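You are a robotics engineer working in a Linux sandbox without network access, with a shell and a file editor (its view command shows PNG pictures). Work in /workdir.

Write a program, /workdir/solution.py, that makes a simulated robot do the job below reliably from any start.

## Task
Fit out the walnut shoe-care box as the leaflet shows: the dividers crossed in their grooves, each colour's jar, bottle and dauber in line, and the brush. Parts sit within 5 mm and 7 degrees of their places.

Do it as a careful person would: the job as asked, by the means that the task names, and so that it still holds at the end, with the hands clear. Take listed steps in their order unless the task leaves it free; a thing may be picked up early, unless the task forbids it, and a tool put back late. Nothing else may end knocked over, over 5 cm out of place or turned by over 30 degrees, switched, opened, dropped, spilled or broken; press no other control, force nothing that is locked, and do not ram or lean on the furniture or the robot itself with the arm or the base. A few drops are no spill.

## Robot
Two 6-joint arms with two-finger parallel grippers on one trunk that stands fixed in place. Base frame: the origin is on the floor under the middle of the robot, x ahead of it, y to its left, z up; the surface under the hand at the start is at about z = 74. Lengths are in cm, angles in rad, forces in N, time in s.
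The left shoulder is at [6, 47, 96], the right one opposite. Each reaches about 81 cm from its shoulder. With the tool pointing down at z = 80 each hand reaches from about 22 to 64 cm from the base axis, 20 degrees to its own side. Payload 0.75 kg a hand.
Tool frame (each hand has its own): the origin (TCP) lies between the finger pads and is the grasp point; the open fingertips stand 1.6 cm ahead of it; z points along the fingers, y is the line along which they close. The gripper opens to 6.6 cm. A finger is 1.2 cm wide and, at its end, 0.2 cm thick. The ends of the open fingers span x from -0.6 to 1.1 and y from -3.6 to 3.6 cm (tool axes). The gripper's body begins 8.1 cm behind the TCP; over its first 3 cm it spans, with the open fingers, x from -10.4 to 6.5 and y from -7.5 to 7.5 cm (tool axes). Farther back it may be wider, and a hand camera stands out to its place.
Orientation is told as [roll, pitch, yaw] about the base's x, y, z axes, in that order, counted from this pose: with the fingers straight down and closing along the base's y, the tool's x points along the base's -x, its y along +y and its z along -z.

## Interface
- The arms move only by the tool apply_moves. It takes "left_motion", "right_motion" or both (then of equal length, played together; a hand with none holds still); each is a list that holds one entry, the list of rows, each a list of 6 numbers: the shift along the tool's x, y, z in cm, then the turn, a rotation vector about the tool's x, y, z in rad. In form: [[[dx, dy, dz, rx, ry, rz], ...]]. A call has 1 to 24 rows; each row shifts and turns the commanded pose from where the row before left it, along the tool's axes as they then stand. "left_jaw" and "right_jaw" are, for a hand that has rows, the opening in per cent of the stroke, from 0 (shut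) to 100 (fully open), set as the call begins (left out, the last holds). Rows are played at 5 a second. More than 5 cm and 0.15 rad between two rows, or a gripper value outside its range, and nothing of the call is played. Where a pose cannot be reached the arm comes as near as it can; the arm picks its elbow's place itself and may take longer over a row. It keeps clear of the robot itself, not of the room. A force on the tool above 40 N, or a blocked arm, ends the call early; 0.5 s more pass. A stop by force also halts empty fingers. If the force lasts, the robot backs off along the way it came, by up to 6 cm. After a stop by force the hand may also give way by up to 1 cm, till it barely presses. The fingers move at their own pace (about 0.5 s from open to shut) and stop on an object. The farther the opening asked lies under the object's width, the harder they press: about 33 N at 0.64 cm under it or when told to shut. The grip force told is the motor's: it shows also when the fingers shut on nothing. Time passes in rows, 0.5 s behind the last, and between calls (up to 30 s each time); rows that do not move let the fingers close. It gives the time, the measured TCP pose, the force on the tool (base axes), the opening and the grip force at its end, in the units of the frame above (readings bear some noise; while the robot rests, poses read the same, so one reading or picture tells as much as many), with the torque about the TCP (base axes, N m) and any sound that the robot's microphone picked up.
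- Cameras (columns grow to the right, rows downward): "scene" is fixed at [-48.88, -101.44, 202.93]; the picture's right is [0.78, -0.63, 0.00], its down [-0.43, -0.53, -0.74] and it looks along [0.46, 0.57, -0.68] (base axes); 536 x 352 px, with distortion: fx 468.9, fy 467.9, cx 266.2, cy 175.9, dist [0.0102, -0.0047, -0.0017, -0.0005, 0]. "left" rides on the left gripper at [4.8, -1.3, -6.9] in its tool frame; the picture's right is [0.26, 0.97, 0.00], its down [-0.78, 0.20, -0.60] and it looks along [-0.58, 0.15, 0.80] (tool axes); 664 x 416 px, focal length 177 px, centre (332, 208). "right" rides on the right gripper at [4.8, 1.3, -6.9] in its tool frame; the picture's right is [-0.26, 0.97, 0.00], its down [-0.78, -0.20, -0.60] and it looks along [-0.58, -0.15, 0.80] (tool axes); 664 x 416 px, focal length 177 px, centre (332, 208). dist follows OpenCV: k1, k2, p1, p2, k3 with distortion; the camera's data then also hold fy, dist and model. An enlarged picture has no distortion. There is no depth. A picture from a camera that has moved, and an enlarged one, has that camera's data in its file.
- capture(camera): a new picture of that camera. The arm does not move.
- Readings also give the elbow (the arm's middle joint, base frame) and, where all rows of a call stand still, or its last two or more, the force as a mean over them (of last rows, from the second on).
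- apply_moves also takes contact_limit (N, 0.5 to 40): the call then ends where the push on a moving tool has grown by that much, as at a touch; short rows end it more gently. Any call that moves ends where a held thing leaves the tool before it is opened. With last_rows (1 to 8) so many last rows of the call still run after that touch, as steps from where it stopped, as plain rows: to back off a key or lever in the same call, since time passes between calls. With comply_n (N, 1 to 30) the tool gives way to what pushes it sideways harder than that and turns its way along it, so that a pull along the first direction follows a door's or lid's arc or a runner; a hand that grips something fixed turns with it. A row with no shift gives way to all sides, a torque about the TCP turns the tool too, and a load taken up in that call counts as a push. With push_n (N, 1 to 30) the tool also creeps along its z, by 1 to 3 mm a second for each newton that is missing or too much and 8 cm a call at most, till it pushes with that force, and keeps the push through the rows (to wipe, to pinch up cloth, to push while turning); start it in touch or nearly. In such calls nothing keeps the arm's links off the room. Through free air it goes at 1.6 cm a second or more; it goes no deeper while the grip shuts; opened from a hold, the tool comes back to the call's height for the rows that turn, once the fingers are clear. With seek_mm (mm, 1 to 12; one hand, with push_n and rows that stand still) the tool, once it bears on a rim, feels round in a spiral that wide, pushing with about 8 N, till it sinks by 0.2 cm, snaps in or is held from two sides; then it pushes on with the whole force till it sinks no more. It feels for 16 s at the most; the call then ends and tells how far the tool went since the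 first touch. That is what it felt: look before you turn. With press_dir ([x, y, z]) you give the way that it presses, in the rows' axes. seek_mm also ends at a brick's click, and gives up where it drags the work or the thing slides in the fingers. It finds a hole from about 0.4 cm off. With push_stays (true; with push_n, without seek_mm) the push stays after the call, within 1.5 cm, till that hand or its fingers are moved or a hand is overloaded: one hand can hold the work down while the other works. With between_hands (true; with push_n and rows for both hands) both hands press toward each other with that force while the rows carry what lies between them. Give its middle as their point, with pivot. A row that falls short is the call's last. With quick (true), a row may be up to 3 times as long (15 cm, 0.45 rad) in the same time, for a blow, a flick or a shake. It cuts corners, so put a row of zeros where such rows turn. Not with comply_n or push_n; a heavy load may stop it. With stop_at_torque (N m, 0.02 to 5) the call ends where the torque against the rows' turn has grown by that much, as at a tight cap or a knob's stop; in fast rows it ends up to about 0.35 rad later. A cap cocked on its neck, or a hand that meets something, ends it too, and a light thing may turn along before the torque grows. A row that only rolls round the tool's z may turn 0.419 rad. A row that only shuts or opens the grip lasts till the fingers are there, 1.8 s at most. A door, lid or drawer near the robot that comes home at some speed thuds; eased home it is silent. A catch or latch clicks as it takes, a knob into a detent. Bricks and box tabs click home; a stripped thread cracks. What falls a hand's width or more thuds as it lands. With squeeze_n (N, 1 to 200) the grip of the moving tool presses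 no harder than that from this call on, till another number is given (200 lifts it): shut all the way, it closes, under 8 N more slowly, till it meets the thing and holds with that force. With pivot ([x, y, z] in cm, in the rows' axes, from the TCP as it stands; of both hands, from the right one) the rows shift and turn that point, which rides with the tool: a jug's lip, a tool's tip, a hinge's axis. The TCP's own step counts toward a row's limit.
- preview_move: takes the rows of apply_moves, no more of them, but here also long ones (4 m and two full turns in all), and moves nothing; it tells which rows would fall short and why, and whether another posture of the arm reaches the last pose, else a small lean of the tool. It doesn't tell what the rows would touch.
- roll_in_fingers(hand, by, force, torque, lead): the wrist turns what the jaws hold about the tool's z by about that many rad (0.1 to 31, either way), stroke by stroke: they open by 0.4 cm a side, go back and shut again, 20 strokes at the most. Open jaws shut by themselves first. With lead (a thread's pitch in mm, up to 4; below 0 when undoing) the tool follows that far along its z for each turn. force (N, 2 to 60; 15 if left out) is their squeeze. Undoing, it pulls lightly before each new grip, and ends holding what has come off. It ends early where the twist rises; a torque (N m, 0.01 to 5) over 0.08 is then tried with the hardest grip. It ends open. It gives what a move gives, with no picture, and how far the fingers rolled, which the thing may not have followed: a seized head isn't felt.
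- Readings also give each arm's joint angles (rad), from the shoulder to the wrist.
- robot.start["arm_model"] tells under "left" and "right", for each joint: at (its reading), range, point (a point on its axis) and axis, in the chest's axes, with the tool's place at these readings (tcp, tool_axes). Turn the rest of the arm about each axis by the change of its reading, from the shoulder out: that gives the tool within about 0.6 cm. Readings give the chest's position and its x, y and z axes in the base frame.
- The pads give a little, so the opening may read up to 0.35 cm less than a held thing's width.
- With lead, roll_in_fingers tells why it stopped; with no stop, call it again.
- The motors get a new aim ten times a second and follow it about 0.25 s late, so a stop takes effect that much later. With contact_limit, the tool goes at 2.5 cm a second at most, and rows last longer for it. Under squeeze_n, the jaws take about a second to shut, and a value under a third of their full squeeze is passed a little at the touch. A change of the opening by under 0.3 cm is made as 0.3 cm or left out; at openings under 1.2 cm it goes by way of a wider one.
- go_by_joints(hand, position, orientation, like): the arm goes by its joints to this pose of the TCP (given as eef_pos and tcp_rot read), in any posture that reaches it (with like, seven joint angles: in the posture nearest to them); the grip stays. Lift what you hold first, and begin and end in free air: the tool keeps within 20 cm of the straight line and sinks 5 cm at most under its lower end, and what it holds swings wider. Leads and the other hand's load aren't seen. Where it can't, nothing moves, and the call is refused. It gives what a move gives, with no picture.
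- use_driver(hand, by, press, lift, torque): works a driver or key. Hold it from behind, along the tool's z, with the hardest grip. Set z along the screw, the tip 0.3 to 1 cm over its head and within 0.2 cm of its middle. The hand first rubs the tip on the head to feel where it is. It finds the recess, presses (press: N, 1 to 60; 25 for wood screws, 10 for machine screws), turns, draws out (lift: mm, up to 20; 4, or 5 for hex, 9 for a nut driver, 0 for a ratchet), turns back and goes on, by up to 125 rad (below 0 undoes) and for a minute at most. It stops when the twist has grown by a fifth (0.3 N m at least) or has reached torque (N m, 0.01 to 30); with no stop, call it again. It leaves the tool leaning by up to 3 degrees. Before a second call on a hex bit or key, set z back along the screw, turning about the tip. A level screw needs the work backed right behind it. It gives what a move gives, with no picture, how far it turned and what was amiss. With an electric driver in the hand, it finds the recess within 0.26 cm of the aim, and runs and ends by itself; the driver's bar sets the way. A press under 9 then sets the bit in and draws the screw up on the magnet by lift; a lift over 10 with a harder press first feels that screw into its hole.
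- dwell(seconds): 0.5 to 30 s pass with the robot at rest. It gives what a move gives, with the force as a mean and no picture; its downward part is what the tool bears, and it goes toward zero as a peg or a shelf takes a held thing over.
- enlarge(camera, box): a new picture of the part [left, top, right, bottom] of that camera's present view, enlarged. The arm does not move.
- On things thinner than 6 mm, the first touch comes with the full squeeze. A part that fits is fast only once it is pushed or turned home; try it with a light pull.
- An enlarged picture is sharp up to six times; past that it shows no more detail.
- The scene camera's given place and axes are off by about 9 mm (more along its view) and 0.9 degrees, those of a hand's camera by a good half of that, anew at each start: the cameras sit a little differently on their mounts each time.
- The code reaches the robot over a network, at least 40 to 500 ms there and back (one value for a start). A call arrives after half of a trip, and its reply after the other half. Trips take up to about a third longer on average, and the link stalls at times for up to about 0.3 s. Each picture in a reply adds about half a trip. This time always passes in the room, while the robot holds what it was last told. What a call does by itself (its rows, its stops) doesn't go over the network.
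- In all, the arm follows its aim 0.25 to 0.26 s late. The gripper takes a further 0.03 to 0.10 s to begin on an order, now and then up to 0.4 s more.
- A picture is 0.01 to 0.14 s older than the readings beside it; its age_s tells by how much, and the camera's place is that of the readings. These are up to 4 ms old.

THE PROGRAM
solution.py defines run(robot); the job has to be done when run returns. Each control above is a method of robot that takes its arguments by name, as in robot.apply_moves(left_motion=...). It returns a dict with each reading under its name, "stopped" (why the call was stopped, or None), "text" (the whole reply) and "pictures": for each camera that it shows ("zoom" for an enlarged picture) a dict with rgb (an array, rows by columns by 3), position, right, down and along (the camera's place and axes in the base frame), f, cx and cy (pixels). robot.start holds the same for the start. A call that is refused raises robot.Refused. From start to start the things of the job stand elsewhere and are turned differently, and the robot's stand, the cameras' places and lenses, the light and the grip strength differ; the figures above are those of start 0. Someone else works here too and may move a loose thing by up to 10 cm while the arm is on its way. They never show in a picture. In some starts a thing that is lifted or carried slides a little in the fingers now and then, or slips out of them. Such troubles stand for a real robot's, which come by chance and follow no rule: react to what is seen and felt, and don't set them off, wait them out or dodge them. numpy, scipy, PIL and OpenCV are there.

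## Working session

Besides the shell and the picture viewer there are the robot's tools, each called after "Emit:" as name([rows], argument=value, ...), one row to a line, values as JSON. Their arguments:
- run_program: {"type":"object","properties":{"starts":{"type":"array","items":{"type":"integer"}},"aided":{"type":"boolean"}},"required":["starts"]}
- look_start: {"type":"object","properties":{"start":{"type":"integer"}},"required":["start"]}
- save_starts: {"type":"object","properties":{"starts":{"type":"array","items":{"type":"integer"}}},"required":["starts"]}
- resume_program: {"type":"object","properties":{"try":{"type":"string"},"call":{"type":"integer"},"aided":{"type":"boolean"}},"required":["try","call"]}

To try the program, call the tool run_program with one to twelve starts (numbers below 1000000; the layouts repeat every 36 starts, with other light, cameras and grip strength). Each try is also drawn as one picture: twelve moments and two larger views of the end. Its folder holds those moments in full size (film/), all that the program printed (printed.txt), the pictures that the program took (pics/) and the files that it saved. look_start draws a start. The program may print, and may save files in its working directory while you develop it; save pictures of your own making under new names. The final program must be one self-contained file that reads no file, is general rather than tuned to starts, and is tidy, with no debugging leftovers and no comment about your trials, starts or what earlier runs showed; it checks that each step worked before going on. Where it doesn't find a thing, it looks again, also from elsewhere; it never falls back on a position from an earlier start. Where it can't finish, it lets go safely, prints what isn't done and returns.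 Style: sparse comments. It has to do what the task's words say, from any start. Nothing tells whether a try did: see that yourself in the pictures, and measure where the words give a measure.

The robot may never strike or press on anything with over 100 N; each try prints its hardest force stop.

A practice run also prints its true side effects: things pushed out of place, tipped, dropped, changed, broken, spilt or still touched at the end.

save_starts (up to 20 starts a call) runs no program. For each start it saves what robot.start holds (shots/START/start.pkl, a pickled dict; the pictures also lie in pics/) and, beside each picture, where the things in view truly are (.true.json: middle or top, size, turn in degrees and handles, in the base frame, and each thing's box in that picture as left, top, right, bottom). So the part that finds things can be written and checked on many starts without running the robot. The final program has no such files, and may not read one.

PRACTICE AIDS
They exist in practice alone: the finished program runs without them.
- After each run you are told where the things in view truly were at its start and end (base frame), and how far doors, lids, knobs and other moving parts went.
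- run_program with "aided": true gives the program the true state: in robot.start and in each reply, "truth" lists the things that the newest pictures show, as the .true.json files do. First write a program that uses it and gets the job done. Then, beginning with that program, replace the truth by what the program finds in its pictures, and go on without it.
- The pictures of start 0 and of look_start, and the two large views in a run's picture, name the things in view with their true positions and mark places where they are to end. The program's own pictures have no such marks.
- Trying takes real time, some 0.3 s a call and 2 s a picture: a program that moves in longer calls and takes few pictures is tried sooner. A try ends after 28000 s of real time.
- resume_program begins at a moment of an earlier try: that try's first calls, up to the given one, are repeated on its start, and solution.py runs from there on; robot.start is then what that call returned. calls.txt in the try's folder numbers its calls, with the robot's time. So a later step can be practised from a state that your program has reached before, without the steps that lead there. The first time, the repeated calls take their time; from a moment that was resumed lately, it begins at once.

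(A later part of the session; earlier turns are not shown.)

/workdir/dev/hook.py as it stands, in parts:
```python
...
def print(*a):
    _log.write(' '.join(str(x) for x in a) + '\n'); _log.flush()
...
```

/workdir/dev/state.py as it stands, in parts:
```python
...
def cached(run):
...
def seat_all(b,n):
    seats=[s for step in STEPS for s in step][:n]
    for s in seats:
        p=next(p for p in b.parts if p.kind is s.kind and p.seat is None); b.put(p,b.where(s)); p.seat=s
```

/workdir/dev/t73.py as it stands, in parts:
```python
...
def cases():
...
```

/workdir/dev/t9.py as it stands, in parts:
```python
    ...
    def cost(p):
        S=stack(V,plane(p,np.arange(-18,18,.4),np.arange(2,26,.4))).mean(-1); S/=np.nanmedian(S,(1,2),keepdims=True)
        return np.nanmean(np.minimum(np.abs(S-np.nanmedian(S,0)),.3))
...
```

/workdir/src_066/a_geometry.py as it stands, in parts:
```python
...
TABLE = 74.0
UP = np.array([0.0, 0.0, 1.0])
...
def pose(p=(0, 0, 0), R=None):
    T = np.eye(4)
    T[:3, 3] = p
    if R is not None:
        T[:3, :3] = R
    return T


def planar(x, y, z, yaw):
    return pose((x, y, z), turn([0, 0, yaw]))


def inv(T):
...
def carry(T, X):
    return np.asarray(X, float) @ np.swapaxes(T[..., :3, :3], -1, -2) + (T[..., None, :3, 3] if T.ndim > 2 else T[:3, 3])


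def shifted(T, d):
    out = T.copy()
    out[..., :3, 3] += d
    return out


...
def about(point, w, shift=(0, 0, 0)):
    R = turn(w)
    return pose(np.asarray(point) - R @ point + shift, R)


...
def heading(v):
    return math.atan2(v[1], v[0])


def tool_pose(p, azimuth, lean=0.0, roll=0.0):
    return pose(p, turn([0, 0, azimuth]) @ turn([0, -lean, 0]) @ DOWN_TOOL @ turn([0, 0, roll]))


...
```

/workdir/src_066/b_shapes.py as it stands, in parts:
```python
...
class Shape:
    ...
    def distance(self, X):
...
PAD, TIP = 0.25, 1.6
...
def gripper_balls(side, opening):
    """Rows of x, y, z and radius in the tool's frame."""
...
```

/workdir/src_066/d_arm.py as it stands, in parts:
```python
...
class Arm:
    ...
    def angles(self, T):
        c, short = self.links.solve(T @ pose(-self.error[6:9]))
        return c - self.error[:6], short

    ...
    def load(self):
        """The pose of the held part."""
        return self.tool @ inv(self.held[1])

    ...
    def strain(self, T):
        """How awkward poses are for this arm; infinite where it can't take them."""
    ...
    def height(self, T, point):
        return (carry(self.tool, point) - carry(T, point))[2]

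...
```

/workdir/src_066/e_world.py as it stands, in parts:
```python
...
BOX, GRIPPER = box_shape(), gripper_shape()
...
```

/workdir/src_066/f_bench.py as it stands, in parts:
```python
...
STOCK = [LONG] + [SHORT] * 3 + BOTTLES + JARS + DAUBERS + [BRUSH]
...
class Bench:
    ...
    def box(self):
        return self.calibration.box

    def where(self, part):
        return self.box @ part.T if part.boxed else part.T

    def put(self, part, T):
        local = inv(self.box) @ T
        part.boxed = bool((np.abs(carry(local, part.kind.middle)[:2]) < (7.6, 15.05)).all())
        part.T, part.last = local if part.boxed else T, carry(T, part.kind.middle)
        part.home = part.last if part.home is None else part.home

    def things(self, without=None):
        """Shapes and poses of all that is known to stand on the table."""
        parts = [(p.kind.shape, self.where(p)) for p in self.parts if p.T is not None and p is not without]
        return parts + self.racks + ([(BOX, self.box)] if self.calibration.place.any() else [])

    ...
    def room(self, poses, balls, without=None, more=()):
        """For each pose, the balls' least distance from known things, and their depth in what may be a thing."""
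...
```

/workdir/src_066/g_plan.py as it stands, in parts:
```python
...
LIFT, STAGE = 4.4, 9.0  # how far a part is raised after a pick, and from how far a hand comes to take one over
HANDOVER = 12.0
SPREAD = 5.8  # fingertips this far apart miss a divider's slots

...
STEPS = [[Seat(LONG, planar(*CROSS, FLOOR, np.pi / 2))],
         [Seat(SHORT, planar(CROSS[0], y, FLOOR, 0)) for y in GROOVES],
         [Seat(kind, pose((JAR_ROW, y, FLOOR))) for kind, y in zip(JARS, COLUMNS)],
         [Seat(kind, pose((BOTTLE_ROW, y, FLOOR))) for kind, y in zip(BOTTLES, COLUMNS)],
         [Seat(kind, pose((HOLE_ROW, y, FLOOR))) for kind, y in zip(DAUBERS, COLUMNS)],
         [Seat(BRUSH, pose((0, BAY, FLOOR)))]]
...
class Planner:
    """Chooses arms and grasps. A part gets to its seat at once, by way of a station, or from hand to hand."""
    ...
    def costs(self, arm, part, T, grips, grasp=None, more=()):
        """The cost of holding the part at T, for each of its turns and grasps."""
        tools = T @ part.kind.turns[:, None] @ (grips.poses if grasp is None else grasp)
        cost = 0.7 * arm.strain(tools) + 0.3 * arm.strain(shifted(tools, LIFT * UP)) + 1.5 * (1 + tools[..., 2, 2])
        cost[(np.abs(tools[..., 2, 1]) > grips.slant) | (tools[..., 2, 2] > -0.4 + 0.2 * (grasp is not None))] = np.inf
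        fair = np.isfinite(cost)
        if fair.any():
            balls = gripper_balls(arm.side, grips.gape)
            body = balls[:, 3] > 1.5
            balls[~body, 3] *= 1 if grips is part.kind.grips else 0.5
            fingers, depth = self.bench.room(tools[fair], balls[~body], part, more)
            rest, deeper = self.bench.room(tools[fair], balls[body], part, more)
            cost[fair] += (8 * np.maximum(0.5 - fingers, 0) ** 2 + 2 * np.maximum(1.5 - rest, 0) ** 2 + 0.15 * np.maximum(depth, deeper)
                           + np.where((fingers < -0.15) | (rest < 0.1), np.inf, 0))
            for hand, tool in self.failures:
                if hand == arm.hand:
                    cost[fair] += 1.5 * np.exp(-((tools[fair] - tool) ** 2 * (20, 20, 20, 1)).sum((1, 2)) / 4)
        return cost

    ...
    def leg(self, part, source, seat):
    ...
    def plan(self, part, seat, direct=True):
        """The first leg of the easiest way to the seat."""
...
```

```bash
cd /workdir && cat src/d_arm.py; ./build.sh dev/hook.py dev/main_exp.py; cat dev/lib.py; cat > dev/t97.py <<'E'
from t72 import *
b=cached('065_start2441'); seat_all(b,4)
for s in STEPS[2]:
    p=next(p for p in b.parts if p.kind is s.kind)
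    if 'red' in p.kind.name: part,seat=p,s; b.put(p,planar(67.7,4.5,TABLE,0))
    else: b.put(p,b.where(s)); p.seat=s
pl=Planner(b); print('plan',pl.plan(part,seat).cost)
kind=part.kind; T=b.where(part)
for grips in (kind.grips,kind.spare):
  for arm in b.arms:
    tools=T@kind.turns[:,None]@grips.poses
    s=arm.strain(tools); s2=arm.strain(shifted(tools,LIFT*UP))
    balls=gripper_balls(arm.side,grips.gape); body=balls[:,3]>1.5
    print(arm.hand,np.isfinite(s).sum(),np.isfinite(s+s2).sum())
    for t,g in zip(*np.where(np.isfinite(s))):
        U=tools[t,g]; f=b.room(U[None],balls[~body],part)[0][0]; r=b.room(U[None],balls[body],part)[0][0]
        print('  ',round(math.degrees(heading(U[:3,2]))),U[:3,2].round(2),'strain',round(s[t,g],1),round(s2[t,g],1),'fingers',round(f,2),'body',round(r,2))
E
cd dev; python3 t97.py | head -70
```

```text
# ---------------------------------------------------------------- arms

JOINTS = [0, 1, 3, 4, 5, 6]
LINK_TO_TOOL = np.array([[0.0, 0, 1], [0, 1, 0], [-1, 0, 0]])
STRAIGHTEST = 0.25
OPEN = 6.6
DECK = np.array([14.0, 82.0])  # x and z of the front edge of the robot's own body
WRIST = np.array([(5, 0, -8, 2), (-8, 0, -10.8, 2.8), (0, 5.9, -6, 2.3), (0, -5.9, -6, 2.3), (0, 5.2, -9.6, 2.6), (0, -5.2, -9.6, 2.6),
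                  (0, 0, -14, 4), (0, 0, -20, 4)])


def spin(axis, angle):
    R = np.zeros(np.shape(angle) + (3, 3))
    i, j = (axis + 1) % 3, (axis + 2) % 3
    R[..., axis, axis] = 1
    R[..., i, i] = R[..., j, j] = np.cos(angle)
    R[..., j, i] = np.sin(angle)
    R[..., i, j] = -np.sin(angle)
    return R


class Linkage:
    """Closed-form kinematics in the angles waist, shoulder, elbow bend, forearm roll, wrist pitch, roll."""

    def __init__(self, model, chest):
        points = carry(chest, np.array(model["point"])[JOINTS])
        tool = chest @ pose(model["tcp"], Rotation.from_matrix(np.array(model["tool_axes"]).T).as_matrix())
        self.shoulder = points[1]
        self.upper, self.fore = np.linalg.norm(points[2] - points[1]), np.linalg.norm(points[4] - points[2])
        self.hand = np.linalg.norm(tool[:3, 3] - points[4])
        c, _ = self.solve(tool)
        fore = spin(2, c[0]) @ spin(1, c[1] + c[2])
        axes = [UP, fore[:, 1], fore[:, 1], fore[:, 0], (fore @ spin(0, c[3]))[:, 1], tool[:3, 2]]
        self.sign = np.sign((np.array(model["axis"])[JOINTS] @ chest[:3, :3].T * axes).sum(1))
        self.zero = c - self.sign * np.array(model["at"])[JOINTS]
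        self.low, self.high = np.sort(np.array(model["range"])[JOINTS].T * self.sign + self.zero, axis=0)

    def forward(self, c):
        c = np.asarray(c, float)
        upper = spin(2, c[..., 0]) @ spin(1, c[..., 1])
        fore = upper @ spin(1, c[..., 2])
        hand = fore @ spin(0, c[..., 3]) @ spin(1, c[..., 4]) @ spin(0, c[..., 5])
        T = np.zeros(c.shape[:-1] + (4, 4))
        T[..., :3, :3], T[..., 3, 3] = hand @ LINK_TO_TOOL, 1
        T[..., :3, 3] = self.shoulder + self.upper * upper[..., 0] + self.fore * fore[..., 0] + self.hand * hand[..., 0]
        return T

    def solve(self, T):
        """The angles for a pose, and by how much the arm falls short of it."""
        w = T[..., :3, 3] - self.hand * T[..., :3, 2] - self.shoulder
        radius, reach = np.hypot(w[..., 0], w[..., 1]), np.linalg.norm(w, axis=-1)
        a, b = self.upper, self.fore
        bend = np.arccos(np.clip((reach ** 2 - a * a - b * b) / (2 * a * b), -1, math.cos(STRAIGHTEST)))
        short = np.maximum(reach - np.sqrt(a * a + b * b + 2 * a * b * np.cos(bend)), 0)
        waist = np.arctan2(w[..., 1], w[..., 0])
        lift = -np.arctan2(w[..., 2], radius) - np.arctan2(b * np.sin(bend), a + b * np.cos(bend))
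        M = np.swapaxes(spin(2, waist) @ spin(1, lift + bend), -1, -2) @ T[..., :3, :3] @ LINK_TO_TOOL.T
        return np.stack([waist, lift, bend, np.arctan2(M[..., 1, 0], -M[..., 2, 0]),
                         np.arccos(np.clip(M[..., 0, 0], -1, 1)), np.arctan2(M[..., 0, 1], M[..., 0, 2])], -1), short


def picture_pose(picture):
    axes = np.array([picture["right"], picture["down"], picture["along"]]).T
    return pose(picture["position"], Rotation.from_matrix(axes).as_matrix())


class Mishap(Exception):
    """A step didn't work as planned."""


class Stopped(Mishap):
    """A move ended early."""


class BoxMoved(Mishap):
    """A picture doesn't show the box where it should."""


class Arm:
    """One arm: its calibration, and moves that allow for the friction in its joints."""

    def __init__(self, robot, hand):
        self.robot, self.hand = robot, hand
        start = robot.start
        self.links = Linkage(start["arm_model"][hand], pose(start["chest position"], np.array(start["chest axes"]).T))
        self.side = np.sign(self.links.shoulder[1])
        self.error = np.zeros(12)  # joint offsets, the fingers' shift, the camera's turn
        self.band = np.array([1.4, 23, 5, 1.5, 4, 2]) / 1000  # half of what each joint's friction swallows
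        self.lessons = 0
        self.cast = np.ones(3)
        self.level = 150.0
        self.jaw, self.held, self.grips = OPEN, None, None
        self.note(start)
        self.command = self.links.forward(self.now + self.lead(self.now, np.zeros(6)))
        self.mount = self.given_mount = inv(self.reading) @ picture_pose(start["pictures"][hand])

    def note(self, reply):
        self.reply = reply
        R = Rotation.from_euler("xyz", reply[self.hand + "_tcp_rot"]).as_matrix() @ DOWN_TOOL
        self.reading = pose(reply[self.hand + "_eef_pos"], R)
        self.opening = reply[self.hand + "_opening"]

    def capture(self):
        """A picture, with the angles and the opening. The arm creeps on after a move, so its pose is read anew."""
        picture = self.robot.capture(camera=self.hand)["pictures"][self.hand]
        self.reading = picture_pose(picture) @ inv(self.given_mount)
        return picture, self.now, self.opening

    def true_pose(self, c, error=None):
        error = self.error if error is None else error
        return self.links.forward(c + error[:6]) @ pose(error[6:9])

    def camera(self, c, error=None):
        error = self.error if error is None else error
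        return self.true_pose(c, error) @ about((PAD, 0, TIP), error[9:]) @ self.mount

    def angles(self, T):
        c, short = self.links.solve(T @ pose(-self.error[6:9]))
        return c - self.error[:6], short

    @property
    def now(self):
        return self.links.solve(self.reading)[0]

    @property
    def tool(self):
        return self.true_pose(self.now)

    @property
    def load(self):
        """The pose of the held part."""
        return self.tool @ inv(self.held[1])

    @property
    def balls(self):
        """The gripper and what it holds, in the tool's frame."""
        balls = gripper_balls(self.side, max(self.opening, self.jaw))
        if self.held:
            part, grasp = self.held
            balls = np.vstack([balls, np.c_[carry(inv(grasp), part.kind.balls[:, :3]), part.kind.balls[:, 3]]])
        return balls

    def strain(self, T):
        """How awkward poses are for this arm; infinite where it can't take them."""
        c, short = self.angles(T)
        margin = np.minimum(c - self.links.low, self.links.high - c).min(-1)
        bend, pitch = c[..., 2], c[..., 4]
        deck = (np.linalg.norm(np.maximum(carry(T, WRIST[:, :3])[..., ::2] - DECK, 0), axis=-1) - WRIST[:, 3]).min(-1)
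        fair = (short < 1e-6) & (margin > 0.01) & (bend > STRAIGHTEST + 0.02) & (pitch > 0.17) & (np.abs(c[..., 3]) < 2.1) & (deck > 3.8)
        cost = 8 * np.maximum(0.95 - bend, 0) ** 2 + 6 * np.maximum(0.7 - pitch, 0) ** 2 + np.maximum(bend - 2, 0) ** 2
        cost += 0.3 * c[..., 3] ** 2 + 0.04 * c[..., 5] ** 2 + 2 * np.maximum(5.3 - deck, 0) ** 2
        cost += 150 * np.maximum(0.055 - margin, 0) + 50 * np.maximum(0.38 - bend, 0) + 50 * np.maximum(0.32 - pitch, 0)
        return np.where(fair, cost, np.inf)

    def lead(self, c, way):
        """How far the command has to run ahead. The shoulder's friction in lifting grows with the arm's reach."""
        reach = self.links.upper * math.cos(c[1]) + self.links.fore * math.cos(c[1] + c[2])
        lead = way * self.band
        lead[1] = (way[1] - 1) * self.band[1] * max(0.3, (reach - 12) / 42)
        return lead

    def learn(self, miss, way):
        """The commanded pose can't be read: what a free move missed by corrects its estimate, and that of the friction."""
        miss = np.clip(miss, -0.02, 0.02) * (way != 0)
        gain = np.maximum((0.3, 0.5, 0.35, 0.2, 0.2, 0.2), 0.6 / (1 + 0.3 * self.lessons))
        rate = np.full(6, 0.05)
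        gain[1], rate[1] = (gain[1], 0) if way[1] > 0 else (0.08, 0.2)
        self.command = self.links.forward(self.links.solve(self.command)[0] - gain * miss)
        self.band = np.clip(self.band + rate * way * miss, 0, (0.005, 0.04, 0.012, 0.006, 0.008, 0.006))
        self.lessons += 1

    def play(self, poses):
        """Sends commanded poses, one a row."""
        for first in range(0, len(poses), 24):
            rows, before = [], self.command
            for T in poses[first:first + 24]:
                step = inv(before) @ T
                rows.append(np.r_[step[:3, 3], turn_of(step[:3, :3])].tolist())
                before = T
            orders = {self.hand + "_motion": [rows], self.hand + "_jaw": float(np.clip(self.jaw / OPEN * 100, 0, 100))}
            try:
                self.note(self.robot.apply_moves(**orders))
            except self.robot.Refused as refusal:
                raise Mishap(str(refusal)) from refusal
            self.command = before
            if self.reply["stopped"] or "out of reach" in self.reply["text"]:
                self.command, self.lessons = self.reading, 0
                raise Stopped(self.reply["stopped"] or "a pose is out of reach")
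            if self.held and self.opening < self.grips.width - 0.45:
                raise Stopped("the part has left the fingers")

    def drive(self, commands):
        """Sends commanded angles, one set a row, with rows between where a step is too long."""
        poses, before = [], self.command
        for T in self.links.forward(commands):
            d = gap(before, T)
            parts = math.ceil(max(np.linalg.norm(d[:3]) / 4.8, np.linalg.norm(d[3:]) / 0.145, 1e-9))
            poses += [between(before, T, (k + 1) / parts) for k in range(parts)]
            before = T
        self.play(poses)

    def track(self, rows):
        """Moves through angles, one set a row, and gives the way that each joint turned last."""
        commands, anchor, way = [], rows[0], np.zeros(6)
        for c in rows[1:]:
            turned = np.abs(c - anchor) > 0.001
            way, anchor = np.where(turned, np.sign(c - anchor), way), np.where(turned, c, anchor)
            commands.append(c + self.lead(c, way))
        self.drive(commands + commands[-1:])
        return way

    def follow(self, path, pace=4.0, free=True):
        path = np.unwrap(np.vstack([self.now, path]), axis=0)
        steps = np.diff(path, axis=0)
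        lengths = np.maximum(np.linalg.norm(np.diff(self.links.forward(path)[:, :3, 3], axis=0), axis=1),
                             np.maximum(28 * np.linalg.norm(steps, axis=1), 1e-6))
        along, marks = np.r_[0, np.cumsum(lengths)], [0.0]
        while marks[-1] < along[-1]:
            marks.append(marks[-1] + min(pace, 0.3 * pace + 0.7 * marks[-1], 0.15 * pace + 0.45 * (along[-1] - marks[-1])))
        way = self.track(np.array([np.interp(marks, along, joint) for joint in path.T]).T)
        if free and self.reply[self.hand + "_ft_force"][2] < 10:
            self.learn(path[-1] - self.now, way)

    def nimble(self, c, point):
        """Angles that shift a point of the tool by 1 cm in x and in y, or turn it about the vertical, by waist and wrist alone."""
        here = self.true_pose(c) @ pose(point)
        slopes = np.array([gap(here, self.true_pose(c + 1e-4 * e) @ pose(point)) for e in np.eye(6)]).T / 1e-4
        weights = np.array([1, 1, 0.1, 1, 1, 8])[:, None]
        light = slopes * weights * (1, 0, 0, 1, 1, 1)
        return (np.linalg.solve(light.T @ light + 0.3 * np.eye(6), light.T) * weights.T)[:, [0, 1, 5]]

    def glide(self, T, pace=2.0, free=True):
        """Moves the tool along a straight line to a true pose."""
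        here = self.tool
        count = 1 + int(np.linalg.norm(T[:3, 3] - here[:3, 3]) / 1.5)
        self.follow(self.angles(np.array([between(here, T, (k + 1) / count) for k in range(count)]))[0], pace, free)

    def settle(self, T, point, across=0.1, tries=3):
        """Trims the level place of a point of the tool, and its heading, without turning the heavy joints back."""
        for _ in range(tries):
            d = gap(self.tool @ pose(point), T @ pose(point))
            if math.hypot(d[0], d[1]) < across and abs(d[5]) < 0.008:
                return
            self.follow([self.now + self.nimble(self.now, point) @ d[[0, 1, 5]]])

    def height(self, T, point):
        return (carry(self.tool, point) - carry(T, point))[2]

    def descend(self, T, point, across=0.1):
        """Comes down to a pose in two steps, so that the friction is known for the last."""
        for _ in range(2):
            for rest in (0.45, 0.05, 0.0):
                if self.height(T, point) > rest + 0.15:
                    self.glide(shifted(T, rest * UP), 1.0)
            self.settle(T, point, across)
            if self.height(T, point) > -0.25:
                return
            self.glide(shifted(T, 1.0 * UP), 1.0)
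        self.glide(T, 1.0)

    def grip(self, width):
        self.jaw = width
        self.play([self.command] * 2)
import glob,sys,pickle,time,json
_src=''.join(open(f).read() for f in sorted(glob.glob('/workdir/src/*.py')))
open('/tmp/all.py','w').write(_src)
exec(compile(_src,'/tmp/all.py','exec'))
sys.path.insert(0,'/workdir/dev')
from sheet import sheet
np.set_printoptions(suppress=True,precision=3,linewidth=190)
def camT(p): return pose(p['position'],Rotation.from_matrix(np.array([p['right'],p['down'],p['along']]).T).as_matrix())
def rd(r,h): return pose(r[h+'_eef_pos'],Rotation.from_euler('xyz',r[h+'_tcp_rot']).as_matrix()@DOWN_TOOL)
def draw(view,items,scale=2,crop=None):
    im=np.clip(view.rgb[...,::-1],0,255).astype(np.uint8).copy()
    im[view.free<.5]//=2
    im=cv2.resize(im,None,fx=scale,fy=scale,interpolation=cv2.INTER_CUBIC)
    allu=[]
    for it in items:
        shape,T=it[:2]; col=it[2] if len(it)>2 else (0,255,255)
        E=shape.edges(carry(inv(T),view.eye),T[2,:3]); u=(view.project(carry(T,E[:,:3]))+.5)*scale
        allu.append(u)
        for x,y in u.astype(int):
            if 0<=x<im.shape[1] and 0<=y<im.shape[0]: im[y,x]=col; im[y-1,x]=col
    if crop is not None:
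        u=np.concatenate(allu); u=u[u[:,0]>-1000]; c=np.median(u,0) if len(u) else np.zeros(2)
        w,h=crop; x=int(np.clip(c[0]-w/2,0,max(0,im.shape[1]-w))); y=int(np.clip(c[1]-h/2,0,max(0,im.shape[0]-h)))
        im=im[y:y+h,x:x+w]
    return im
plan 12.710875142011373
left 10 10
   -45 [ 0.64 -0.64 -0.44] strain 10.5 7.6 fingers 1.81 body -3.59
   -45 [ 0.61 -0.61 -0.5 ] strain 9.9 5.6 fingers 2.0 body -3.68
   -45 [ 0.59 -0.59 -0.56] strain 7.9 2.1 fingers 2.22 body -2.75
   -30 [ 0.72 -0.41 -0.56] strain 9.8 5.1 fingers 2.31 body -2.22
   -30 [ 0.68 -0.39 -0.62] strain 7.1 2.2 fingers 2.5 body -1.61
   -45 [ 0.59 -0.59 -0.56] strain 7.9 2.0 fingers 2.64 body -0.32
   -45 [ 0.61 -0.61 -0.5 ] strain 9.7 4.8 fingers 2.39 body -0.91
   -45 [ 0.64 -0.64 -0.44] strain 10.5 7.5 fingers 2.17 body -1.34
   -30 [ 0.68 -0.39 -0.62] strain 9.1 2.1 fingers 2.88 body 0.2
   -30 [ 0.72 -0.41 -0.56] strain 9.5 3.6 fingers 2.65 body -0.48
right 0 0
left 0 0
right 0 0
```

```bash
cd /workdir/dev && cat moved.py | head -50; ls cache | tr '\n' ' '; ls ../runs/*/rec.pkl | wc -l; nproc; cat >> t97.py <<'E'
print('---')
for other in b.parts:
    if other is part or other.seat: continue
    old,other.T=other.T,None
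    print(other.kind.name, round(Planner(b).leg(part,T,seat).cost,1)); other.T=old
E
python3 t97.py | sed -n '/---/,$p'
```

```text
import pickle,sys,glob,numpy as np
for d in sorted(sum([glob.glob('/workdir/runs/'+a) for a in sys.argv[1:]],[])):
    R=pickle.load(open(d+'/rec.pkl','rb')); last={}; print(d[-12:]); holds=[]
    for i,(n,k,r) in enumerate([('start',{},R['start'])]+R['calls']):
        if n=='apply_moves':
            h='left' if 'left_motion' in k else 'right'; holds.append((i,np.array(r[h+'_eef_pos'])))
        for t in r.get('truth',[]):
            if 'short' in t['name']: continue
            c=np.array(t['centre'])
            if t['name'] in last:
                j,p,yaw=last[t['name']]
                near=min([np.linalg.norm(q-p) for m,q in holds if m>=j] or [99])
                if np.linalg.norm(c-p)>0.8 and abs(c[2]-p[2])<.3 and near>4.9 and p[2]<80: print('   ',t['name'],'calls',j,i,p,c,'yaw',yaw,t['yaw'],'hand came within %.1f'%near)
            last[t['name']]=(i,c,t['yaw'])
021_start11.pkl 021_start3.pkl 021_start7.pkl 021_start8.pkl 022_start15.pkl 022_start16.pkl 022_start19.pkl 022_start3.pkl 023_start15.pkl 023_start16.pkl 023_start26.pkl 023_start3.pkl 023_start7.pkl 024_start28.pkl 024_start29.pkl 024_start7.pkl 025_start30.pkl 025_start31.pkl 026_start0.pkl 026_start30.pkl 026_start32.pkl 026_start33.pkl 026_start35.pkl 027_start1.pkl 027_start2.pkl 027_start33.pkl 027_start36.pkl 027_start37.pkl 029_start54.pkl 029_start60.pkl 029_start61.pkl 029_start69.pkl 029_start70.pkl 040_start2030.pkl 040_start2031.pkl 040_start2062.pkl 040_start2096.pkl 040_start2098.pkl 040_start2133.pkl 040_start2136.pkl 041_start2015.pkl 041_start2022.pkl 041_start2053.pkl 041_start2062.pkl 041_start2065.pkl 041_start2094.pkl 043_start2062.pkl 051_start3119.pkl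 052_start2401.pkl 052_start2402.pkl 052_start2403.pkl 052_start2404.pkl 052_start2405.pkl 054_start2406.pkl 054_start2408.pkl 054_start2409.pkl 054_start2411.pkl 055_start2403.pkl 055_start2406.pkl 055_start2411.pkl 055_start2418.pkl 056_start2406.pkl 056_start2419.pkl 057_start2421.pkl 061_start2432.pkl 062_start2435.pkl 063_start2439.pkl 065_start2435.pkl 065_start2441.pkl cam_021_start11.pkl cam_021_start3.pkl cam_021_start7.pkl cam_021_start8.pkl cam_022_start15.pkl cam_022_start16.pkl cam_022_start19.pkl cam_022_start3.pkl cam_023_start15.pkl cam_023_start16.pkl cam_023_start26.pkl cam_023_start3.pkl cam_023_start7.pkl cam_024_start28.pkl cam_024_start29.pkl cam_024_start7.pkl cam_025_start30.pkl cam_025_start31.pkl cam_026_start0.pkl cam_026_start30.pkl cam_026_start32.pkl cam_026_start33.pkl cam_026_start35.pkl cam_027_start1.pkl cam_027_start2.pkl cam_027_start33.pkl cam_027_start36.pkl cam_027_start37.pkl cam_029_start54.pkl cam_029_start60.pkl cam_029_start61.pkl cam_029_start69.pkl cam_029_start70.pkl cam_040_start2030.pkl cam_040_start2031.pkl cam_040_start2062.pkl cam_040_start2096.pkl cam_040_start2133.pkl cam_040_start2136.pkl 240
2
---
black bottle 12.7
brown bottle 12.7
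red bottle 12.7
blue bottle 12.7
black dauber 12.7
brown dauber 12.7
red dauber 12.7
blue dauber 12.7
brush 12.7
```

```bash
cd /workdir/dev && cat > t98.py <<'E'
exec(open('t97.py').read().split("kind=part.kind; T")[0])
kind=part.kind; T=b.where(part); arm=b.arms[0]; grips=kind.grips
print(arm.links.upper,arm.links.fore,arm.links.hand,arm.links.shoulder,arm.links.low.round(2),arm.links.high.round(2))
balls=gripper_balls(arm.side,grips.gape); print(balls[balls[:,3]>1.5].round(1))
names={id(p.kind.shape):p.kind.name for p in b.parts}; names[id(BOX)]='box'
for az in range(-70,-5,5):
  for lean in list(range(-76,-35,3))+list(range(37,77,3)):
    U=pose(T[:3,3])@pose((0,0,4.75))@tool_pose((0,0,0),math.radians(az)+(lean<0)*np.pi,math.radians(lean))@pose((-PAD,0,0.7-TIP))
    s=arm.strain(U)
    if np.isfinite(s):
        X=carry(U,balls[:,:3]); d=[((sh.distance(carry(inv(W),X))-balls[:,3])[balls[:,3]>1.5].min(),names.get(id(sh),'rack')) for sh,W in b.things(part)]
        d.append(((X[:,2]-balls[:,3]-TABLE)[balls[:,3]>1.5].min(),'table'))
        print(az,lean,round(float(s),1),arm.angles(U)[0].round(2),[(round(float(x),1),n) for x,n in sorted(d)[:2]])
E
python3 t98.py; timeout 500 python3 moved.py '0[2-4]*' 2>/dev/null | grep -v "^[0-9_a-z]*$" | awk '{$1=$1};1' | cut -c1-150 | grep -v divider | head -70
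```

```text
plan 12.710875142011373
30.582652005709186 30.004150311086033 19.971394543251805 [ 5.989 46.999 95.99 ] [-3.05 -3.19 -0.16 -3.05 -1.83 -3.06] [ 3.05 -0.15  2.91  3.06  2.2   3.05]
[[  4.9  -1.3  -7.9   1.9]
 [  3.5  -1.  -10.    1.6]
 [ -5.    0.  -10.8   2.8]
 [ -8.    0.  -10.8   2.8]
 [  0.    0.   -9.6   2.6]
 [  0.    0.  -14.    4. ]
 [  0.    0.  -19.    4. ]
 [ -5.    0.  -15.    3. ]
 [  0.    5.5  -6.    2.3]
 [  0.    5.2  -9.6   2.6]
 [  0.   -5.5  -6.    2.3]
 [  0.   -5.2  -9.6   2.6]]
-50 -64 8.5 [-0.51 -0.17  0.63 -1.53  0.32 -1.52] [(-2.9, 'box'), (-1.8, 'blue bottle')]
-50 -61 8.3 [-0.52 -0.17  0.6  -1.26  0.32 -1.78] [(-2.9, 'box'), (-1.3, 'blue bottle')]
-50 -58 9.1 [-0.52 -0.16  0.55 -1.    0.35 -2.04] [(-2.8, 'box'), (-0.8, 'blue bottle')]
-50 61 8.6 [-0.52 -0.17  0.58 -1.2   0.33  1.29] [(-0.9, 'blue bottle'), (-0.6, 'box')]
-50 64 8.4 [-0.52 -0.17  0.62 -1.47  0.32  1.57] [(-1.3, 'blue bottle'), (-0.7, 'box')]
-50 67 8.8 [-0.51 -0.17  0.65 -1.73  0.33  1.82] [(-1.8, 'blue bottle'), (-0.6, 'box')]
-45 -67 9.9 [-0.54 -0.19  0.71 -2.02  0.25 -1.07] [(-3.5, 'box'), (-2.3, 'blue bottle')]
-45 -64 10.5 [-0.54 -0.19  0.68 -1.69  0.22 -1.4 ] [(-3.6, 'box'), (-1.8, 'blue bottle')]
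-45 -61 10.2 [-0.54 -0.19  0.65 -1.29  0.22 -1.8 ] [(-3.7, 'box'), (-1.3, 'blue bottle')]
-45 -58 9.0 [-0.55 -0.19  0.61 -0.93  0.25 -2.16] [(-3.2, 'box'), (-0.8, 'blue bottle')]
-45 -55 7.3 [-0.55 -0.18  0.55 -0.67  0.31 -2.43] [(-2.5, 'box'), (-0.3, 'blue bottle')]
-45 55 8.3 [-0.55 -0.17  0.51 -0.61  0.33  0.66] [(-0.2, 'box'), (0.1, 'blue bottle')]
-45 58 8.9 [-0.55 -0.18  0.58 -0.85  0.27  0.9 ] [(-0.6, 'box'), (-0.4, 'blue bottle')]
-45 61 10.1 [-0.55 -0.19  0.63 -1.2   0.22  1.25] [(-1.0, 'box'), (-0.9, 'blue bottle')]
-45 64 10.5 [-0.54 -0.19  0.67 -1.61  0.22  1.65] [(-1.3, 'blue bottle'), (-1.2, 'box')]
-45 67 9.8 [-0.54 -0.19  0.7  -1.96  0.24  2.01] [(-1.8, 'blue bottle'), (-1.2, 'box')]
-40 -55 8.7 [-0.57 -0.19  0.58 -0.43  0.24 -2.72] [(-2.5, 'box'), (-0.3, 'blue bottle')]
-40 -52 7.4 [-0.58 -0.18  0.51 -0.29  0.34 -2.85] [(-1.7, 'box'), (0.2, 'blue bottle')]
-40 55 8.5 [-0.57 -0.19  0.55 -0.38  0.27  0.38] [(-0.3, 'box'), (0.1, 'blue bottle')]
-40 58 10.9 [-0.57 -0.2   0.61 -0.61  0.18  0.6 ] [(-0.8, 'box'), (-0.3, 'blue bottle')]
-35 52 8.4 [-0.6  -0.17  0.48 -0.02  0.35 -0.04] [(0.2, 'box'), (0.4, 'blue bottle')]
-35 55 9.1 [-0.6  -0.19  0.56 -0.03  0.24 -0.02] [(-0.3, 'box'), (0.1, 'blue bottle')]
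-30 -55 8.8 [-0.63 -0.2   0.59  0.37  0.24  2.66] [(-2.1, 'box'), (-1.7, 'short divider')]
-30 -52 7.1 [-0.62 -0.18  0.52  0.25  0.33  2.78] [(-1.6, 'box'), (-1.3, 'short divider')]
-30 52 9.1 [-0.62 -0.16  0.47  0.23  0.36 -0.34] [(0.2, 'box'), (0.3, 'blue bottle')]
-30 55 8.7 [-0.63 -0.19  0.55  0.33  0.26 -0.44] [(-0.3, 'box'), (0.1, 'blue bottle')]
-30 58 11.3 [-0.63 -0.2   0.61  0.54  0.17 -0.65] [(-0.8, 'box'), (-0.1, 'blue bottle')]
-25 -67 10.2 [-0.66 -0.19  0.72  2.08  0.23  0.9 ] [(-3.0, 'short divider'), (-2.7, 'box')]
-25 -64 11.0 [-0.66 -0.2   0.69  1.73  0.2   1.25] [(-2.9, 'short divider'), (-2.0, 'box')]
-25 -61 10.7 [-0.66 -0.2   0.66  1.29  0.2   1.69] [(-2.9, 'short divider'), (-1.7, 'box')]
-25 -58 9.3 [-0.65 -0.19  0.61  0.9   0.23  2.07] [(-2.9, 'short divider'), (-1.7, 'box')]
-25 -55 7.5 [-0.65 -0.18  0.56  0.63  0.3   2.34] [(-2.5, 'short divider'), (-1.6, 'box')]
-25 -52 9.3 [-0.65 -0.16  0.49  0.46  0.38  2.52] [(-1.7, 'short divider'), (-1.2, 'box')]
-25 55 7.8 [-0.65 -0.17  0.52  0.58  0.32 -0.75] [(-0.3, 'box'), (0.3, 'blue bottle')]
-25 58 9.2 [-0.65 -0.19  0.58  0.83  0.25 -0.99] [(-0.8, 'box'), (0.2, 'blue bottle')]
-25 61 10.6 [-0.66 -0.19  0.63  1.19  0.2  -1.35] [(-1.4, 'box'), (0.1, 'blue bottle')]
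-25 64 11.0 [-0.66 -0.2   0.67  1.64  0.2  -1.8 ] [(-1.9, 'box'), (0.0, 'blue bottle')]
-25 67 10.3 [-0.66 -0.19  0.7   2.02  0.23 -2.18] [(-2.2, 'box'), (0.0, 'blue bottle')]
-20 -67 8.5 [-0.69 -0.17  0.67  1.81  0.32  1.11] [(-2.6, 'box'), (-2.1, 'short divider')]
-20 -64 8.7 [-0.69 -0.17  0.64  1.55  0.3   1.37] [(-2.1, 'short divider'), (-2.0, 'box')]
-20 -61 8.3 [-0.68 -0.17  0.61  1.27  0.3   1.66] [(-2.2, 'short divider'), (-1.4, 'box')]
-20 -58 8.3 [-0.68 -0.17  0.57  1.    0.33  1.93] [(-2.2, 'short divider'), (-1.2, 'box')]
-20 58 9.2 [-0.68 -0.16  0.53  0.94  0.35 -1.15] [(-0.8, 'box'), (0.5, 'blue bottle')]
-20 61 8.4 [-0.68 -0.17  0.59  1.2   0.31 -1.41] [(-1.4, 'box'), (0.5, 'blue bottle')]
-20 64 8.7 [-0.68 -0.17  0.63  1.49  0.3  -1.7 ] [(-1.9, 'box'), (0.5, 'blue bottle')]
-20 67 8.4 [-0.69 -0.17  0.66  1.76  0.32 -1.97] [(-2.4, 'box'), (0.5, 'blue bottle')]
-20 70 9.3 [-0.69 -0.16  0.68  1.99  0.35 -2.19] [(-2.4, 'box'), (0.4, 'blue bottle')]
/020_start10
s/020_start2
s/020_start9
s/021_start0
/021_start11
/021_start12
/021_start13
/021_start14
s/021_start3
black polish jar calls 219 220 [63.9 27.3 76.6] [60.6 18.2 76.6] yaw -67.0 -63.0 hand came within 7.3
s/021_start4
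s/021_start5
s/021_start7
black dauber calls 554 555 [63.8 0. 75.2] [64.1 0.7 74.9] yaw -84.0 76.0 hand came within 15.6
s/021_start8
/022_start12
/022_start13
/022_start15
walnut shoe-care box calls 48 49 [53.9 7. 76.2] [59.2 10.2 76.2] yaw -89.0 -89.0 hand came within 19.2
/022_start16
black polish jar calls 271 272 [65.4 32.5 76.6] [72.8 33. 76.6] yaw -130.0 -135.0 hand came within 7.2
/022_start17
/022_start19
/022_start20
/022_start23
s/022_start3
s/022_start7
/023_start12
/023_start13
/023_start15
black dauber calls 573 574 [59.1 -1.1 79.1] [58.3 -0.9 79.1] yaw -16.0 -17.0 hand came within 9.4
/023_start16
/023_start23
/023_start26
s/023_start3
black polish jar calls 223 224 [63.9 27.3 76.6] [71.5 26.9 76.6] yaw -67.0 -62.0 hand came within 7.2
s/023_start7
walnut shoe-care box calls 47 48 [49.5 -2.4 76.2] [49.2 -6.7 76.2] yaw -87.0 -87.0 hand came within 16.8
red polish jar calls 253 254 [62.9 -5.3 76.6] [61.5 0.7 76.6] yaw 168.0 129.0 hand came within 18.3
walnut shoe-care box calls 348 349 [48.6 -5.8 76.2] [48.3 -4.2 76.2] yaw -89.0 -88.0 hand came within 16.6
/024_start10
/024_start15
/024_start23
walnut shoe-care box calls 46 47 [52.1 1.1 76.2] [52.7 4.1 76.2] yaw -89.0 -89.0 hand came within 15.3
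/024_start27
/024_start28
red polish jar calls 192 193 [56.2 10.1 76.6] [61.4 14.9 76.6] yaw -91.0 -94.0 hand came within 6.8
/024_start29
blue polish jar calls 198 199 [50.2 26.1 76.6] [43.9 21. 76.6] yaw 157.0 153.0 hand came within 7.3
s/024_start6
s/024_start7
/025_start30
/025_start31
s/026_start0
/026_start30
walnut shoe-care box calls 94 95 [ 42.4 -12.4 76.2] [ 44.3 -12.4 76.2] yaw -91.0 -97.0 hand came within 12.1
walnut shoe-care box calls 95 96 [ 44.3 -12.4 76.2] [ 45.1 -11.8 76.2] yaw -97.0 -100.0 hand came within 13.9
black tint bottle calls 95 96 [55.4 -2.4 78.2] [56.8 -2.6 78.2] yaw -88.0 -91.0 hand came within 22.2
/026_start32
/026_start33
walnut shoe-care box calls 104 105 [48.9 -3. 76.2] [51. -2.7 76.2] yaw 89.0 95.0 hand came within 11.1
/026_start35
blue polish jar calls 147 148 [43.7 25.4 76.6] [49.2 23.7 76.6] yaw -131.0 -131.0 hand came within 6.8
s/027_start0
s/027_start1
s/027_start2
/027_start33
/027_start36
/027_start37
```

```bash
cd /workdir/dev && cat > t99.py <<'E'
from t72 import *
import os,re
def layouts():
    out={}
    for f in sorted(glob.glob('/workdir/dev/cache/0*.pkl')):
        run=os.path.basename(f)[:-4]
        if int(run[:3])>=40: out[int(run.split('start')[1])%36]=run
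    for f in sorted(glob.glob('/workdir/runs/0[4-6]*/rec.pkl'))[::-1]:
        run=f.split('/')[-2]; out.setdefault(int(run.split('start')[1])%36,run)
    return out
if __name__=='__main__':
    L=layouts(); print(len(L))
    for k,run in sorted(L.items())[int(sys.argv[1])::2]:
        t=time.time(); b=cached(run); print(k,run,sum(p.T is not None for p in b.parts),b.box[:2,3].round(1),round(time.time()-t),flush=True)
E
(python3 t99.py 0 > /tmp/l0.txt 2>&1 &) ; timeout 560 python3 t99.py 1 > /tmp/l1.txt 2>&1; sleep 10; cat /tmp/l0.txt /tmp/l1.txt
```

```text
36
0 048_start2340 16 [42.9 -7.9] 25
2 048_start2342 16 [43.6 -3.1] 27
4 055_start2416 17 [43.8 -5.2] 30
6 055_start2418 17 [52.4  1.3] 0
8 040_start2096 17 [48.6  1.2] 0
10 043_start2062 13 [ 52.  -11.3] 0
12 040_start2136 17 [42.9 -3.8] 0
14 040_start2030 17 [42.3 -8.9] 0
16 058_start2428 17 [51.  -3.1] 28
18 061_start2430 17 [48.8 -4.9] 27
20 061_start2432 17 [ 42.  -10.7] 0
22 062_start2434 17 [ 49.3 -14.9] 22
24 062_start2436 15 [45.9  2.4] 24
26 052_start2402 17 [51.2 -9.3] 0
28 052_start2404 17 [41.6 -7.3] 0
30 056_start2406 17 [ 41.1 -13. ] 0
32 054_start2408 17 [48.1 -3.2] 0
36
1 041_start2053 16 [42.8 -3.8] 0
3 054_start2415 17 [51.4 -3.5] 27
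5 048_start2345 17 [47.5 -8.9] 25
7 056_start2419 17 [49.3 -2.5] 0
9 057_start2421 17 [ 39.7 -13.5] 0
11 057_start2423 17 [46.4  5.2] 27
13 041_start2065 16 [46.4 10.5] 0
15 040_start2031 17 [53.7  6.8] 0
17 043_start2213 17 [46.8 -7.4] 27
19 061_start2431 17 [48.6  5.1] 28
21 043_start2217 17 [42.6 -6.1] 24
23 065_start2435 17 [52.3  0.9] 0
25 052_start2401 16 [43.3  1.3] 0
27 063_start2439 17 [ 46.4 -13.2] 0
29 065_start2441 17 [51.4  1.8] 0
31 066_start2443 17 [40.9 -1.7] 25
33 054_start2409 17 [49.5 -3.3] 0
35 055_start2411 17 [48.6 -7.9] 0
```

```bash
cd /workdir/dev && cat > t100.py <<'E'
from t99 import *
def staged(run,part_index,others=True):
    b=cached(run); part=b.parts[part_index]
    k=next(i for i,st in enumerate(STEPS) if any(s.kind is part.kind for s in st))
    for s in [s for st in STEPS[:k+others] for s in st]:
        if s.kind is part.kind: continue
        p=next(p for p in b.parts if p.kind is s.kind and p.seat is None); b.put(p,b.where(s)); p.seat=s
    return b,part,next(s for s in STEPS[k] if s.kind is part.kind)
def reach(b,T): return min(np.linalg.norm((T[:3,3]-a.links.shoulder)[:2]) for a in b.arms)
if __name__=='__main__':
    rng=np.random.default_rng(int(sys.argv[1])); cases=[]
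    for k,run in sorted(layouts().items())[int(sys.argv[1])::2]:
        for i in list(range(4,12))+[16]:
            b,part,seat=staged(run,i)
            if part.T is None: continue
            T0=part.T; n=0
            for _ in range(200):
                a,r=rng.uniform(0,6.28),rng.uniform(3,10); T=about(T0[:3,3],(0,0,rng.uniform(-.7,.7)),(r*np.cos(a),r*np.sin(a),0))@T0
                X=carry(T,part.kind.balls[:,:3])
                if b.room(shifted(T,2*UP)[None],part.kind.balls,part)[0][0]<1.0 or b.ground.height(carry(T,part.kind.middle)[None])[0]>5 or X[:,0].min()<b.ground.front-2: continue
                b.put(part,T)
                if part.boxed: continue
                pl=Planner(b); leg=pl.leg(part,T,seat)
                if leg.cost>10: leg=pl.plan(part,seat)
                cases.append((run,i,T,leg.cost,reach(b,T),reach(b,T0))); n+=1
                if n==6: break
        print(k,len(cases),sum(not np.isfinite(c[3]) for c in cases),flush=True)
        pickle.dump(cases,open(f'/tmp/cases{sys.argv[1]}.pkl','wb'))
E
export OMP_NUM_THREADS=1 OPENBLAS_NUM_THREADS=1; (python3 t100.py 0 > /tmp/l0.txt 2>&1 &) ; timeout 570 python3 t100.py 1 > /tmp/l1.txt 2>&1; tail -3 /tmp/l0.txt /tmp/l1.txt
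```

```text
tail: option used in invalid context -- 3
```

```bash
cd /workdir/dev && sleep 20; tail -n 3 /tmp/l0.txt; tail -n 3 /tmp/l1.txt; cat > t101.py <<'E'
from t100 import *
C=pickle.load(open('/tmp/cases0.pkl','rb'))+pickle.load(open('/tmp/cases1.pkl','rb'))
r=np.array([c[4] for c in C]); cost=np.array([c[3] for c in C]); kind=np.array([STOCK[c[1]].name.split()[-1] for c in C])
print('start reach max',sorted({round(c[5],1) for c in C})[-12:])
for k in ('jar','bottle','brush'):
    for lo,hi in ((0,66),(66,70),(70,72),(72,74),(74,75),(75,76),(76,77),(77,78),(78,99)):
        m=(kind==k)&(r>=lo)&(r<hi); print(k,lo,hi,m.sum(),'inf',(~np.isfinite(cost[m])).sum(),'>14',(cost[m]>14).sum())
for c in C:
    if not np.isfinite(c[3]) and c[4]<76.2:
        b,part,seat=staged(c[0],c[1]); b.put(part,c[2]); best=[]
        for o in b.parts:
            if o is part or o.seat or o.T is None or np.linalg.norm(o.last-part.last)>25: continue
            old,o.T=o.T,None; best.append((round(float(Planner(b).plan(part,seat).cost),1),o.kind.name)); o.T=old
        print(c[0],part.kind.name,c[2][:2,3].round(1),'reach',round(c[4],1),'box',b.box[:2,3].round(1),sorted(best)[:1])
E
timeout 500 python3 t101.py
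```

```text
30 864 9
32 918 9
34 972 9
31 864 2
33 918 2
35 972 2
start reach max [np.float64(70.4), np.float64(70.5), np.float64(71.2), np.float64(71.6), np.float64(72.0), np.float64(72.2), np.float64(72.3), np.float64(72.5), np.float64(73.1), np.float64(73.6), np.float64(74.4), np.float64(74.7)]
jar 0 66 740 inf 0 >14 0
jar 66 70 73 inf 0 >14 0
jar 70 72 26 inf 0 >14 0
jar 72 74 15 inf 0 >14 0
jar 74 75 8 inf 0 >14 0
jar 75 76 1 inf 0 >14 1
jar 76 77 1 inf 1 >14 1
jar 77 78 0 inf 0 >14 0
jar 78 99 0 inf 0 >14 0
bottle 0 66 758 inf 0 >14 0
bottle 66 70 53 inf 0 >14 0
bottle 70 72 17 inf 0 >14 0
bottle 72 74 14 inf 0 >14 0
bottle 74 75 7 inf 0 >14 0
bottle 75 76 5 inf 0 >14 0
bottle 76 77 3 inf 1 >14 2
bottle 77 78 4 inf 4 >14 4
bottle 78 99 3 inf 3 >14 3
brush 0 66 190 inf 0 >14 0
brush 66 70 17 inf 2 >14 3
brush 70 72 6 inf 0 >14 2
brush 72 74 2 inf 0 >14 1
brush 74 75 1 inf 0 >14 1
brush 75 76 0 inf 0 >14 0
brush 76 77 0 inf 0 >14 0
brush 77 78 0 inf 0 >14 0
brush 78 99 0 inf 0 >14 0
040_start2136 brush [54.3 -0.3] reach 67.2 box [42.9 -3.8] []
040_start2136 brush [57.8  1.6] reach 68.9 box [42.9 -3.8] []
```

```bash
cd /workdir/dev && cat > t102.py <<'E'
from t100 import *
rng=np.random.default_rng(0); out=[]
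for run in ('065_start2441','065_start2435','040_start2031','052_start2402','058_start2428'):
    for i in (10,6):
        b,part,seat=staged(run,i); n=0; costs=[]
        while n<40:
            T=planar(rng.uniform(60,73),rng.uniform(-14,14),TABLE,0)
            if not 73<reach(b,T)<75.8 or b.room(shifted(T,2*UP)[None],part.kind.balls,part)[0][0]<2.0: continue
            b.put(part,T); n+=1; t=time.time(); costs.append(Planner(b).leg(part,T,seat).cost); t=time.time()-t
        costs=np.array(costs); print(run,part.kind.name,'inf',(~np.isfinite(costs)).sum(),'>20',(costs>20).sum(),'median',np.median(costs).round(1),round(t,2),flush=True)
E
python3 t102.py; cd ..; python3 - <<'E'
p='src/g_plan.py'; s=open(p).read()
old='''            cost[fair] += (8 * np.maximum(0.5 - fingers, 0) ** 2 + 2 * np.maximum(1.5 - rest, 0) ** 2 + 0.15 * np.maximum(depth, deeper)
                           + np.where((fingers < -0.15) | (rest < 0.1), np.inf, 0))
'''
new='''            cost[fair] += 8 * np.maximum(0.5 - fingers, 0) ** 2 + 2 * np.maximum(1.5 - rest, 0) ** 2 + 0.15 * np.maximum(depth, deeper)
            cost[fair] += np.where((fingers < -0.15) | (rest < (-0.5 if grasp is None else 0.1)), np.inf, LAST_RESORT * (rest < 0.1))
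'''
assert old in s
s=s.replace(old,new).replace("HANDOVER = 12.0\n","HANDOVER, LAST_RESORT = 12.0, 25.0  # costs; the last resort is a grasp in which the gripper may graze something\n")
open(p,'w').write(s)
E
cd dev; echo; python3 t102.py
```

```text
Still running in the background as job /tmp/bash_jobs.1000/dec8a2f2c339 (pid 6095).
```

```bash
cat /tmp/bash_jobs.1000/dec8a2f2c339/stdout /tmp/bash_jobs.1000/dec8a2f2c339/stderr; kill -- -$(cat /tmp/bash_jobs.1000/dec8a2f2c339/pid); cd /workdir; diff -r src src_066
```

```text
(no output)
```

```bash
cd /workdir/dev && export OMP_NUM_THREADS=1 OPENBLAS_NUM_THREADS=1 && sed -i 's/shifted(T,2\*UP)\[None\],part.kind.balls,part)\[0\]\[0\]<2.0/shifted(T,2*UP)[None],part.kind.balls,part)[0][0]<1.8/' t102.py && timeout 200 python3 t102.py; cd ..; python3 - <<'E'
p='src/g_plan.py'; s=open(p).read()
old='''            cost[fair] += (8 * np.maximum(0.5 - fingers, 0) ** 2 + 2 * np.maximum(1.5 - rest, 0) ** 2 + 0.15 * np.maximum(depth, deeper)
                           + np.where((fingers < -0.15) | (rest < 0.1), np.inf, 0))
'''
new='''            cost[fair] += 8 * np.maximum(0.5 - fingers, 0) ** 2 + 2 * np.maximum(1.5 - rest, 0) ** 2 + 0.15 * np.maximum(depth, deeper)
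            cost[fair] += np.where((fingers < -0.15) | (rest < (-0.5 if grasp is None else 0.1)), np.inf, LAST_RESORT * (rest < 0.1))
'''
assert old in s
s=s.replace(old,new).replace("HANDOVER = 12.0\n","HANDOVER, LAST_RESORT = 12.0, 25.0  # costs; the last resort is a grasp in which the gripper may graze something\n")
open(p,'w').write(s)
E
cd dev; echo; timeout 200 python3 t102.py
```

```text
065_start2441 red jar inf 15 >20 15 median 9.0 0.06
065_start2441 red bottle inf 0 >20 0 median 3.5 0.04
065_start2435 red jar inf 11 >20 11 median 9.5 0.06
065_start2435 red bottle inf 0 >20 0 median 3.6 0.04
040_start2031 red jar inf 16 >20 16 median 10.1 0.06
040_start2031 red bottle inf 0 >20 0 median 4.3 0.04
052_start2402 red jar inf 10 >20 10 median 8.7 0.06
052_start2402 red bottle inf 0 >20 0 median 4.6 0.04
058_start2428 red jar inf 6 >20 6 median 7.4 0.06
058_start2428 red bottle inf 0 >20 0 median 3.7 0.04

065_start2441 red jar inf 10 >20 15 median 9.0 0.06
065_start2441 red bottle inf 0 >20 0 median 3.5 0.04
065_start2435 red jar inf 3 >20 11 median 9.5 0.06
065_start2435 red bottle inf 0 >20 0 median 3.6 0.05
040_start2031 red jar inf 7 >20 16 median 10.1 0.06
040_start2031 red bottle inf 0 >20 0 median 4.3 0.04
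052_start2402 red jar inf 8 >20 10 median 8.7 0.07
052_start2402 red bottle inf 0 >20 0 median 4.6 0.04
058_start2428 red jar inf 4 >20 6 median 7.4 0.06
058_start2428 red bottle inf 0 >20 0 median 3.7 0.04
```

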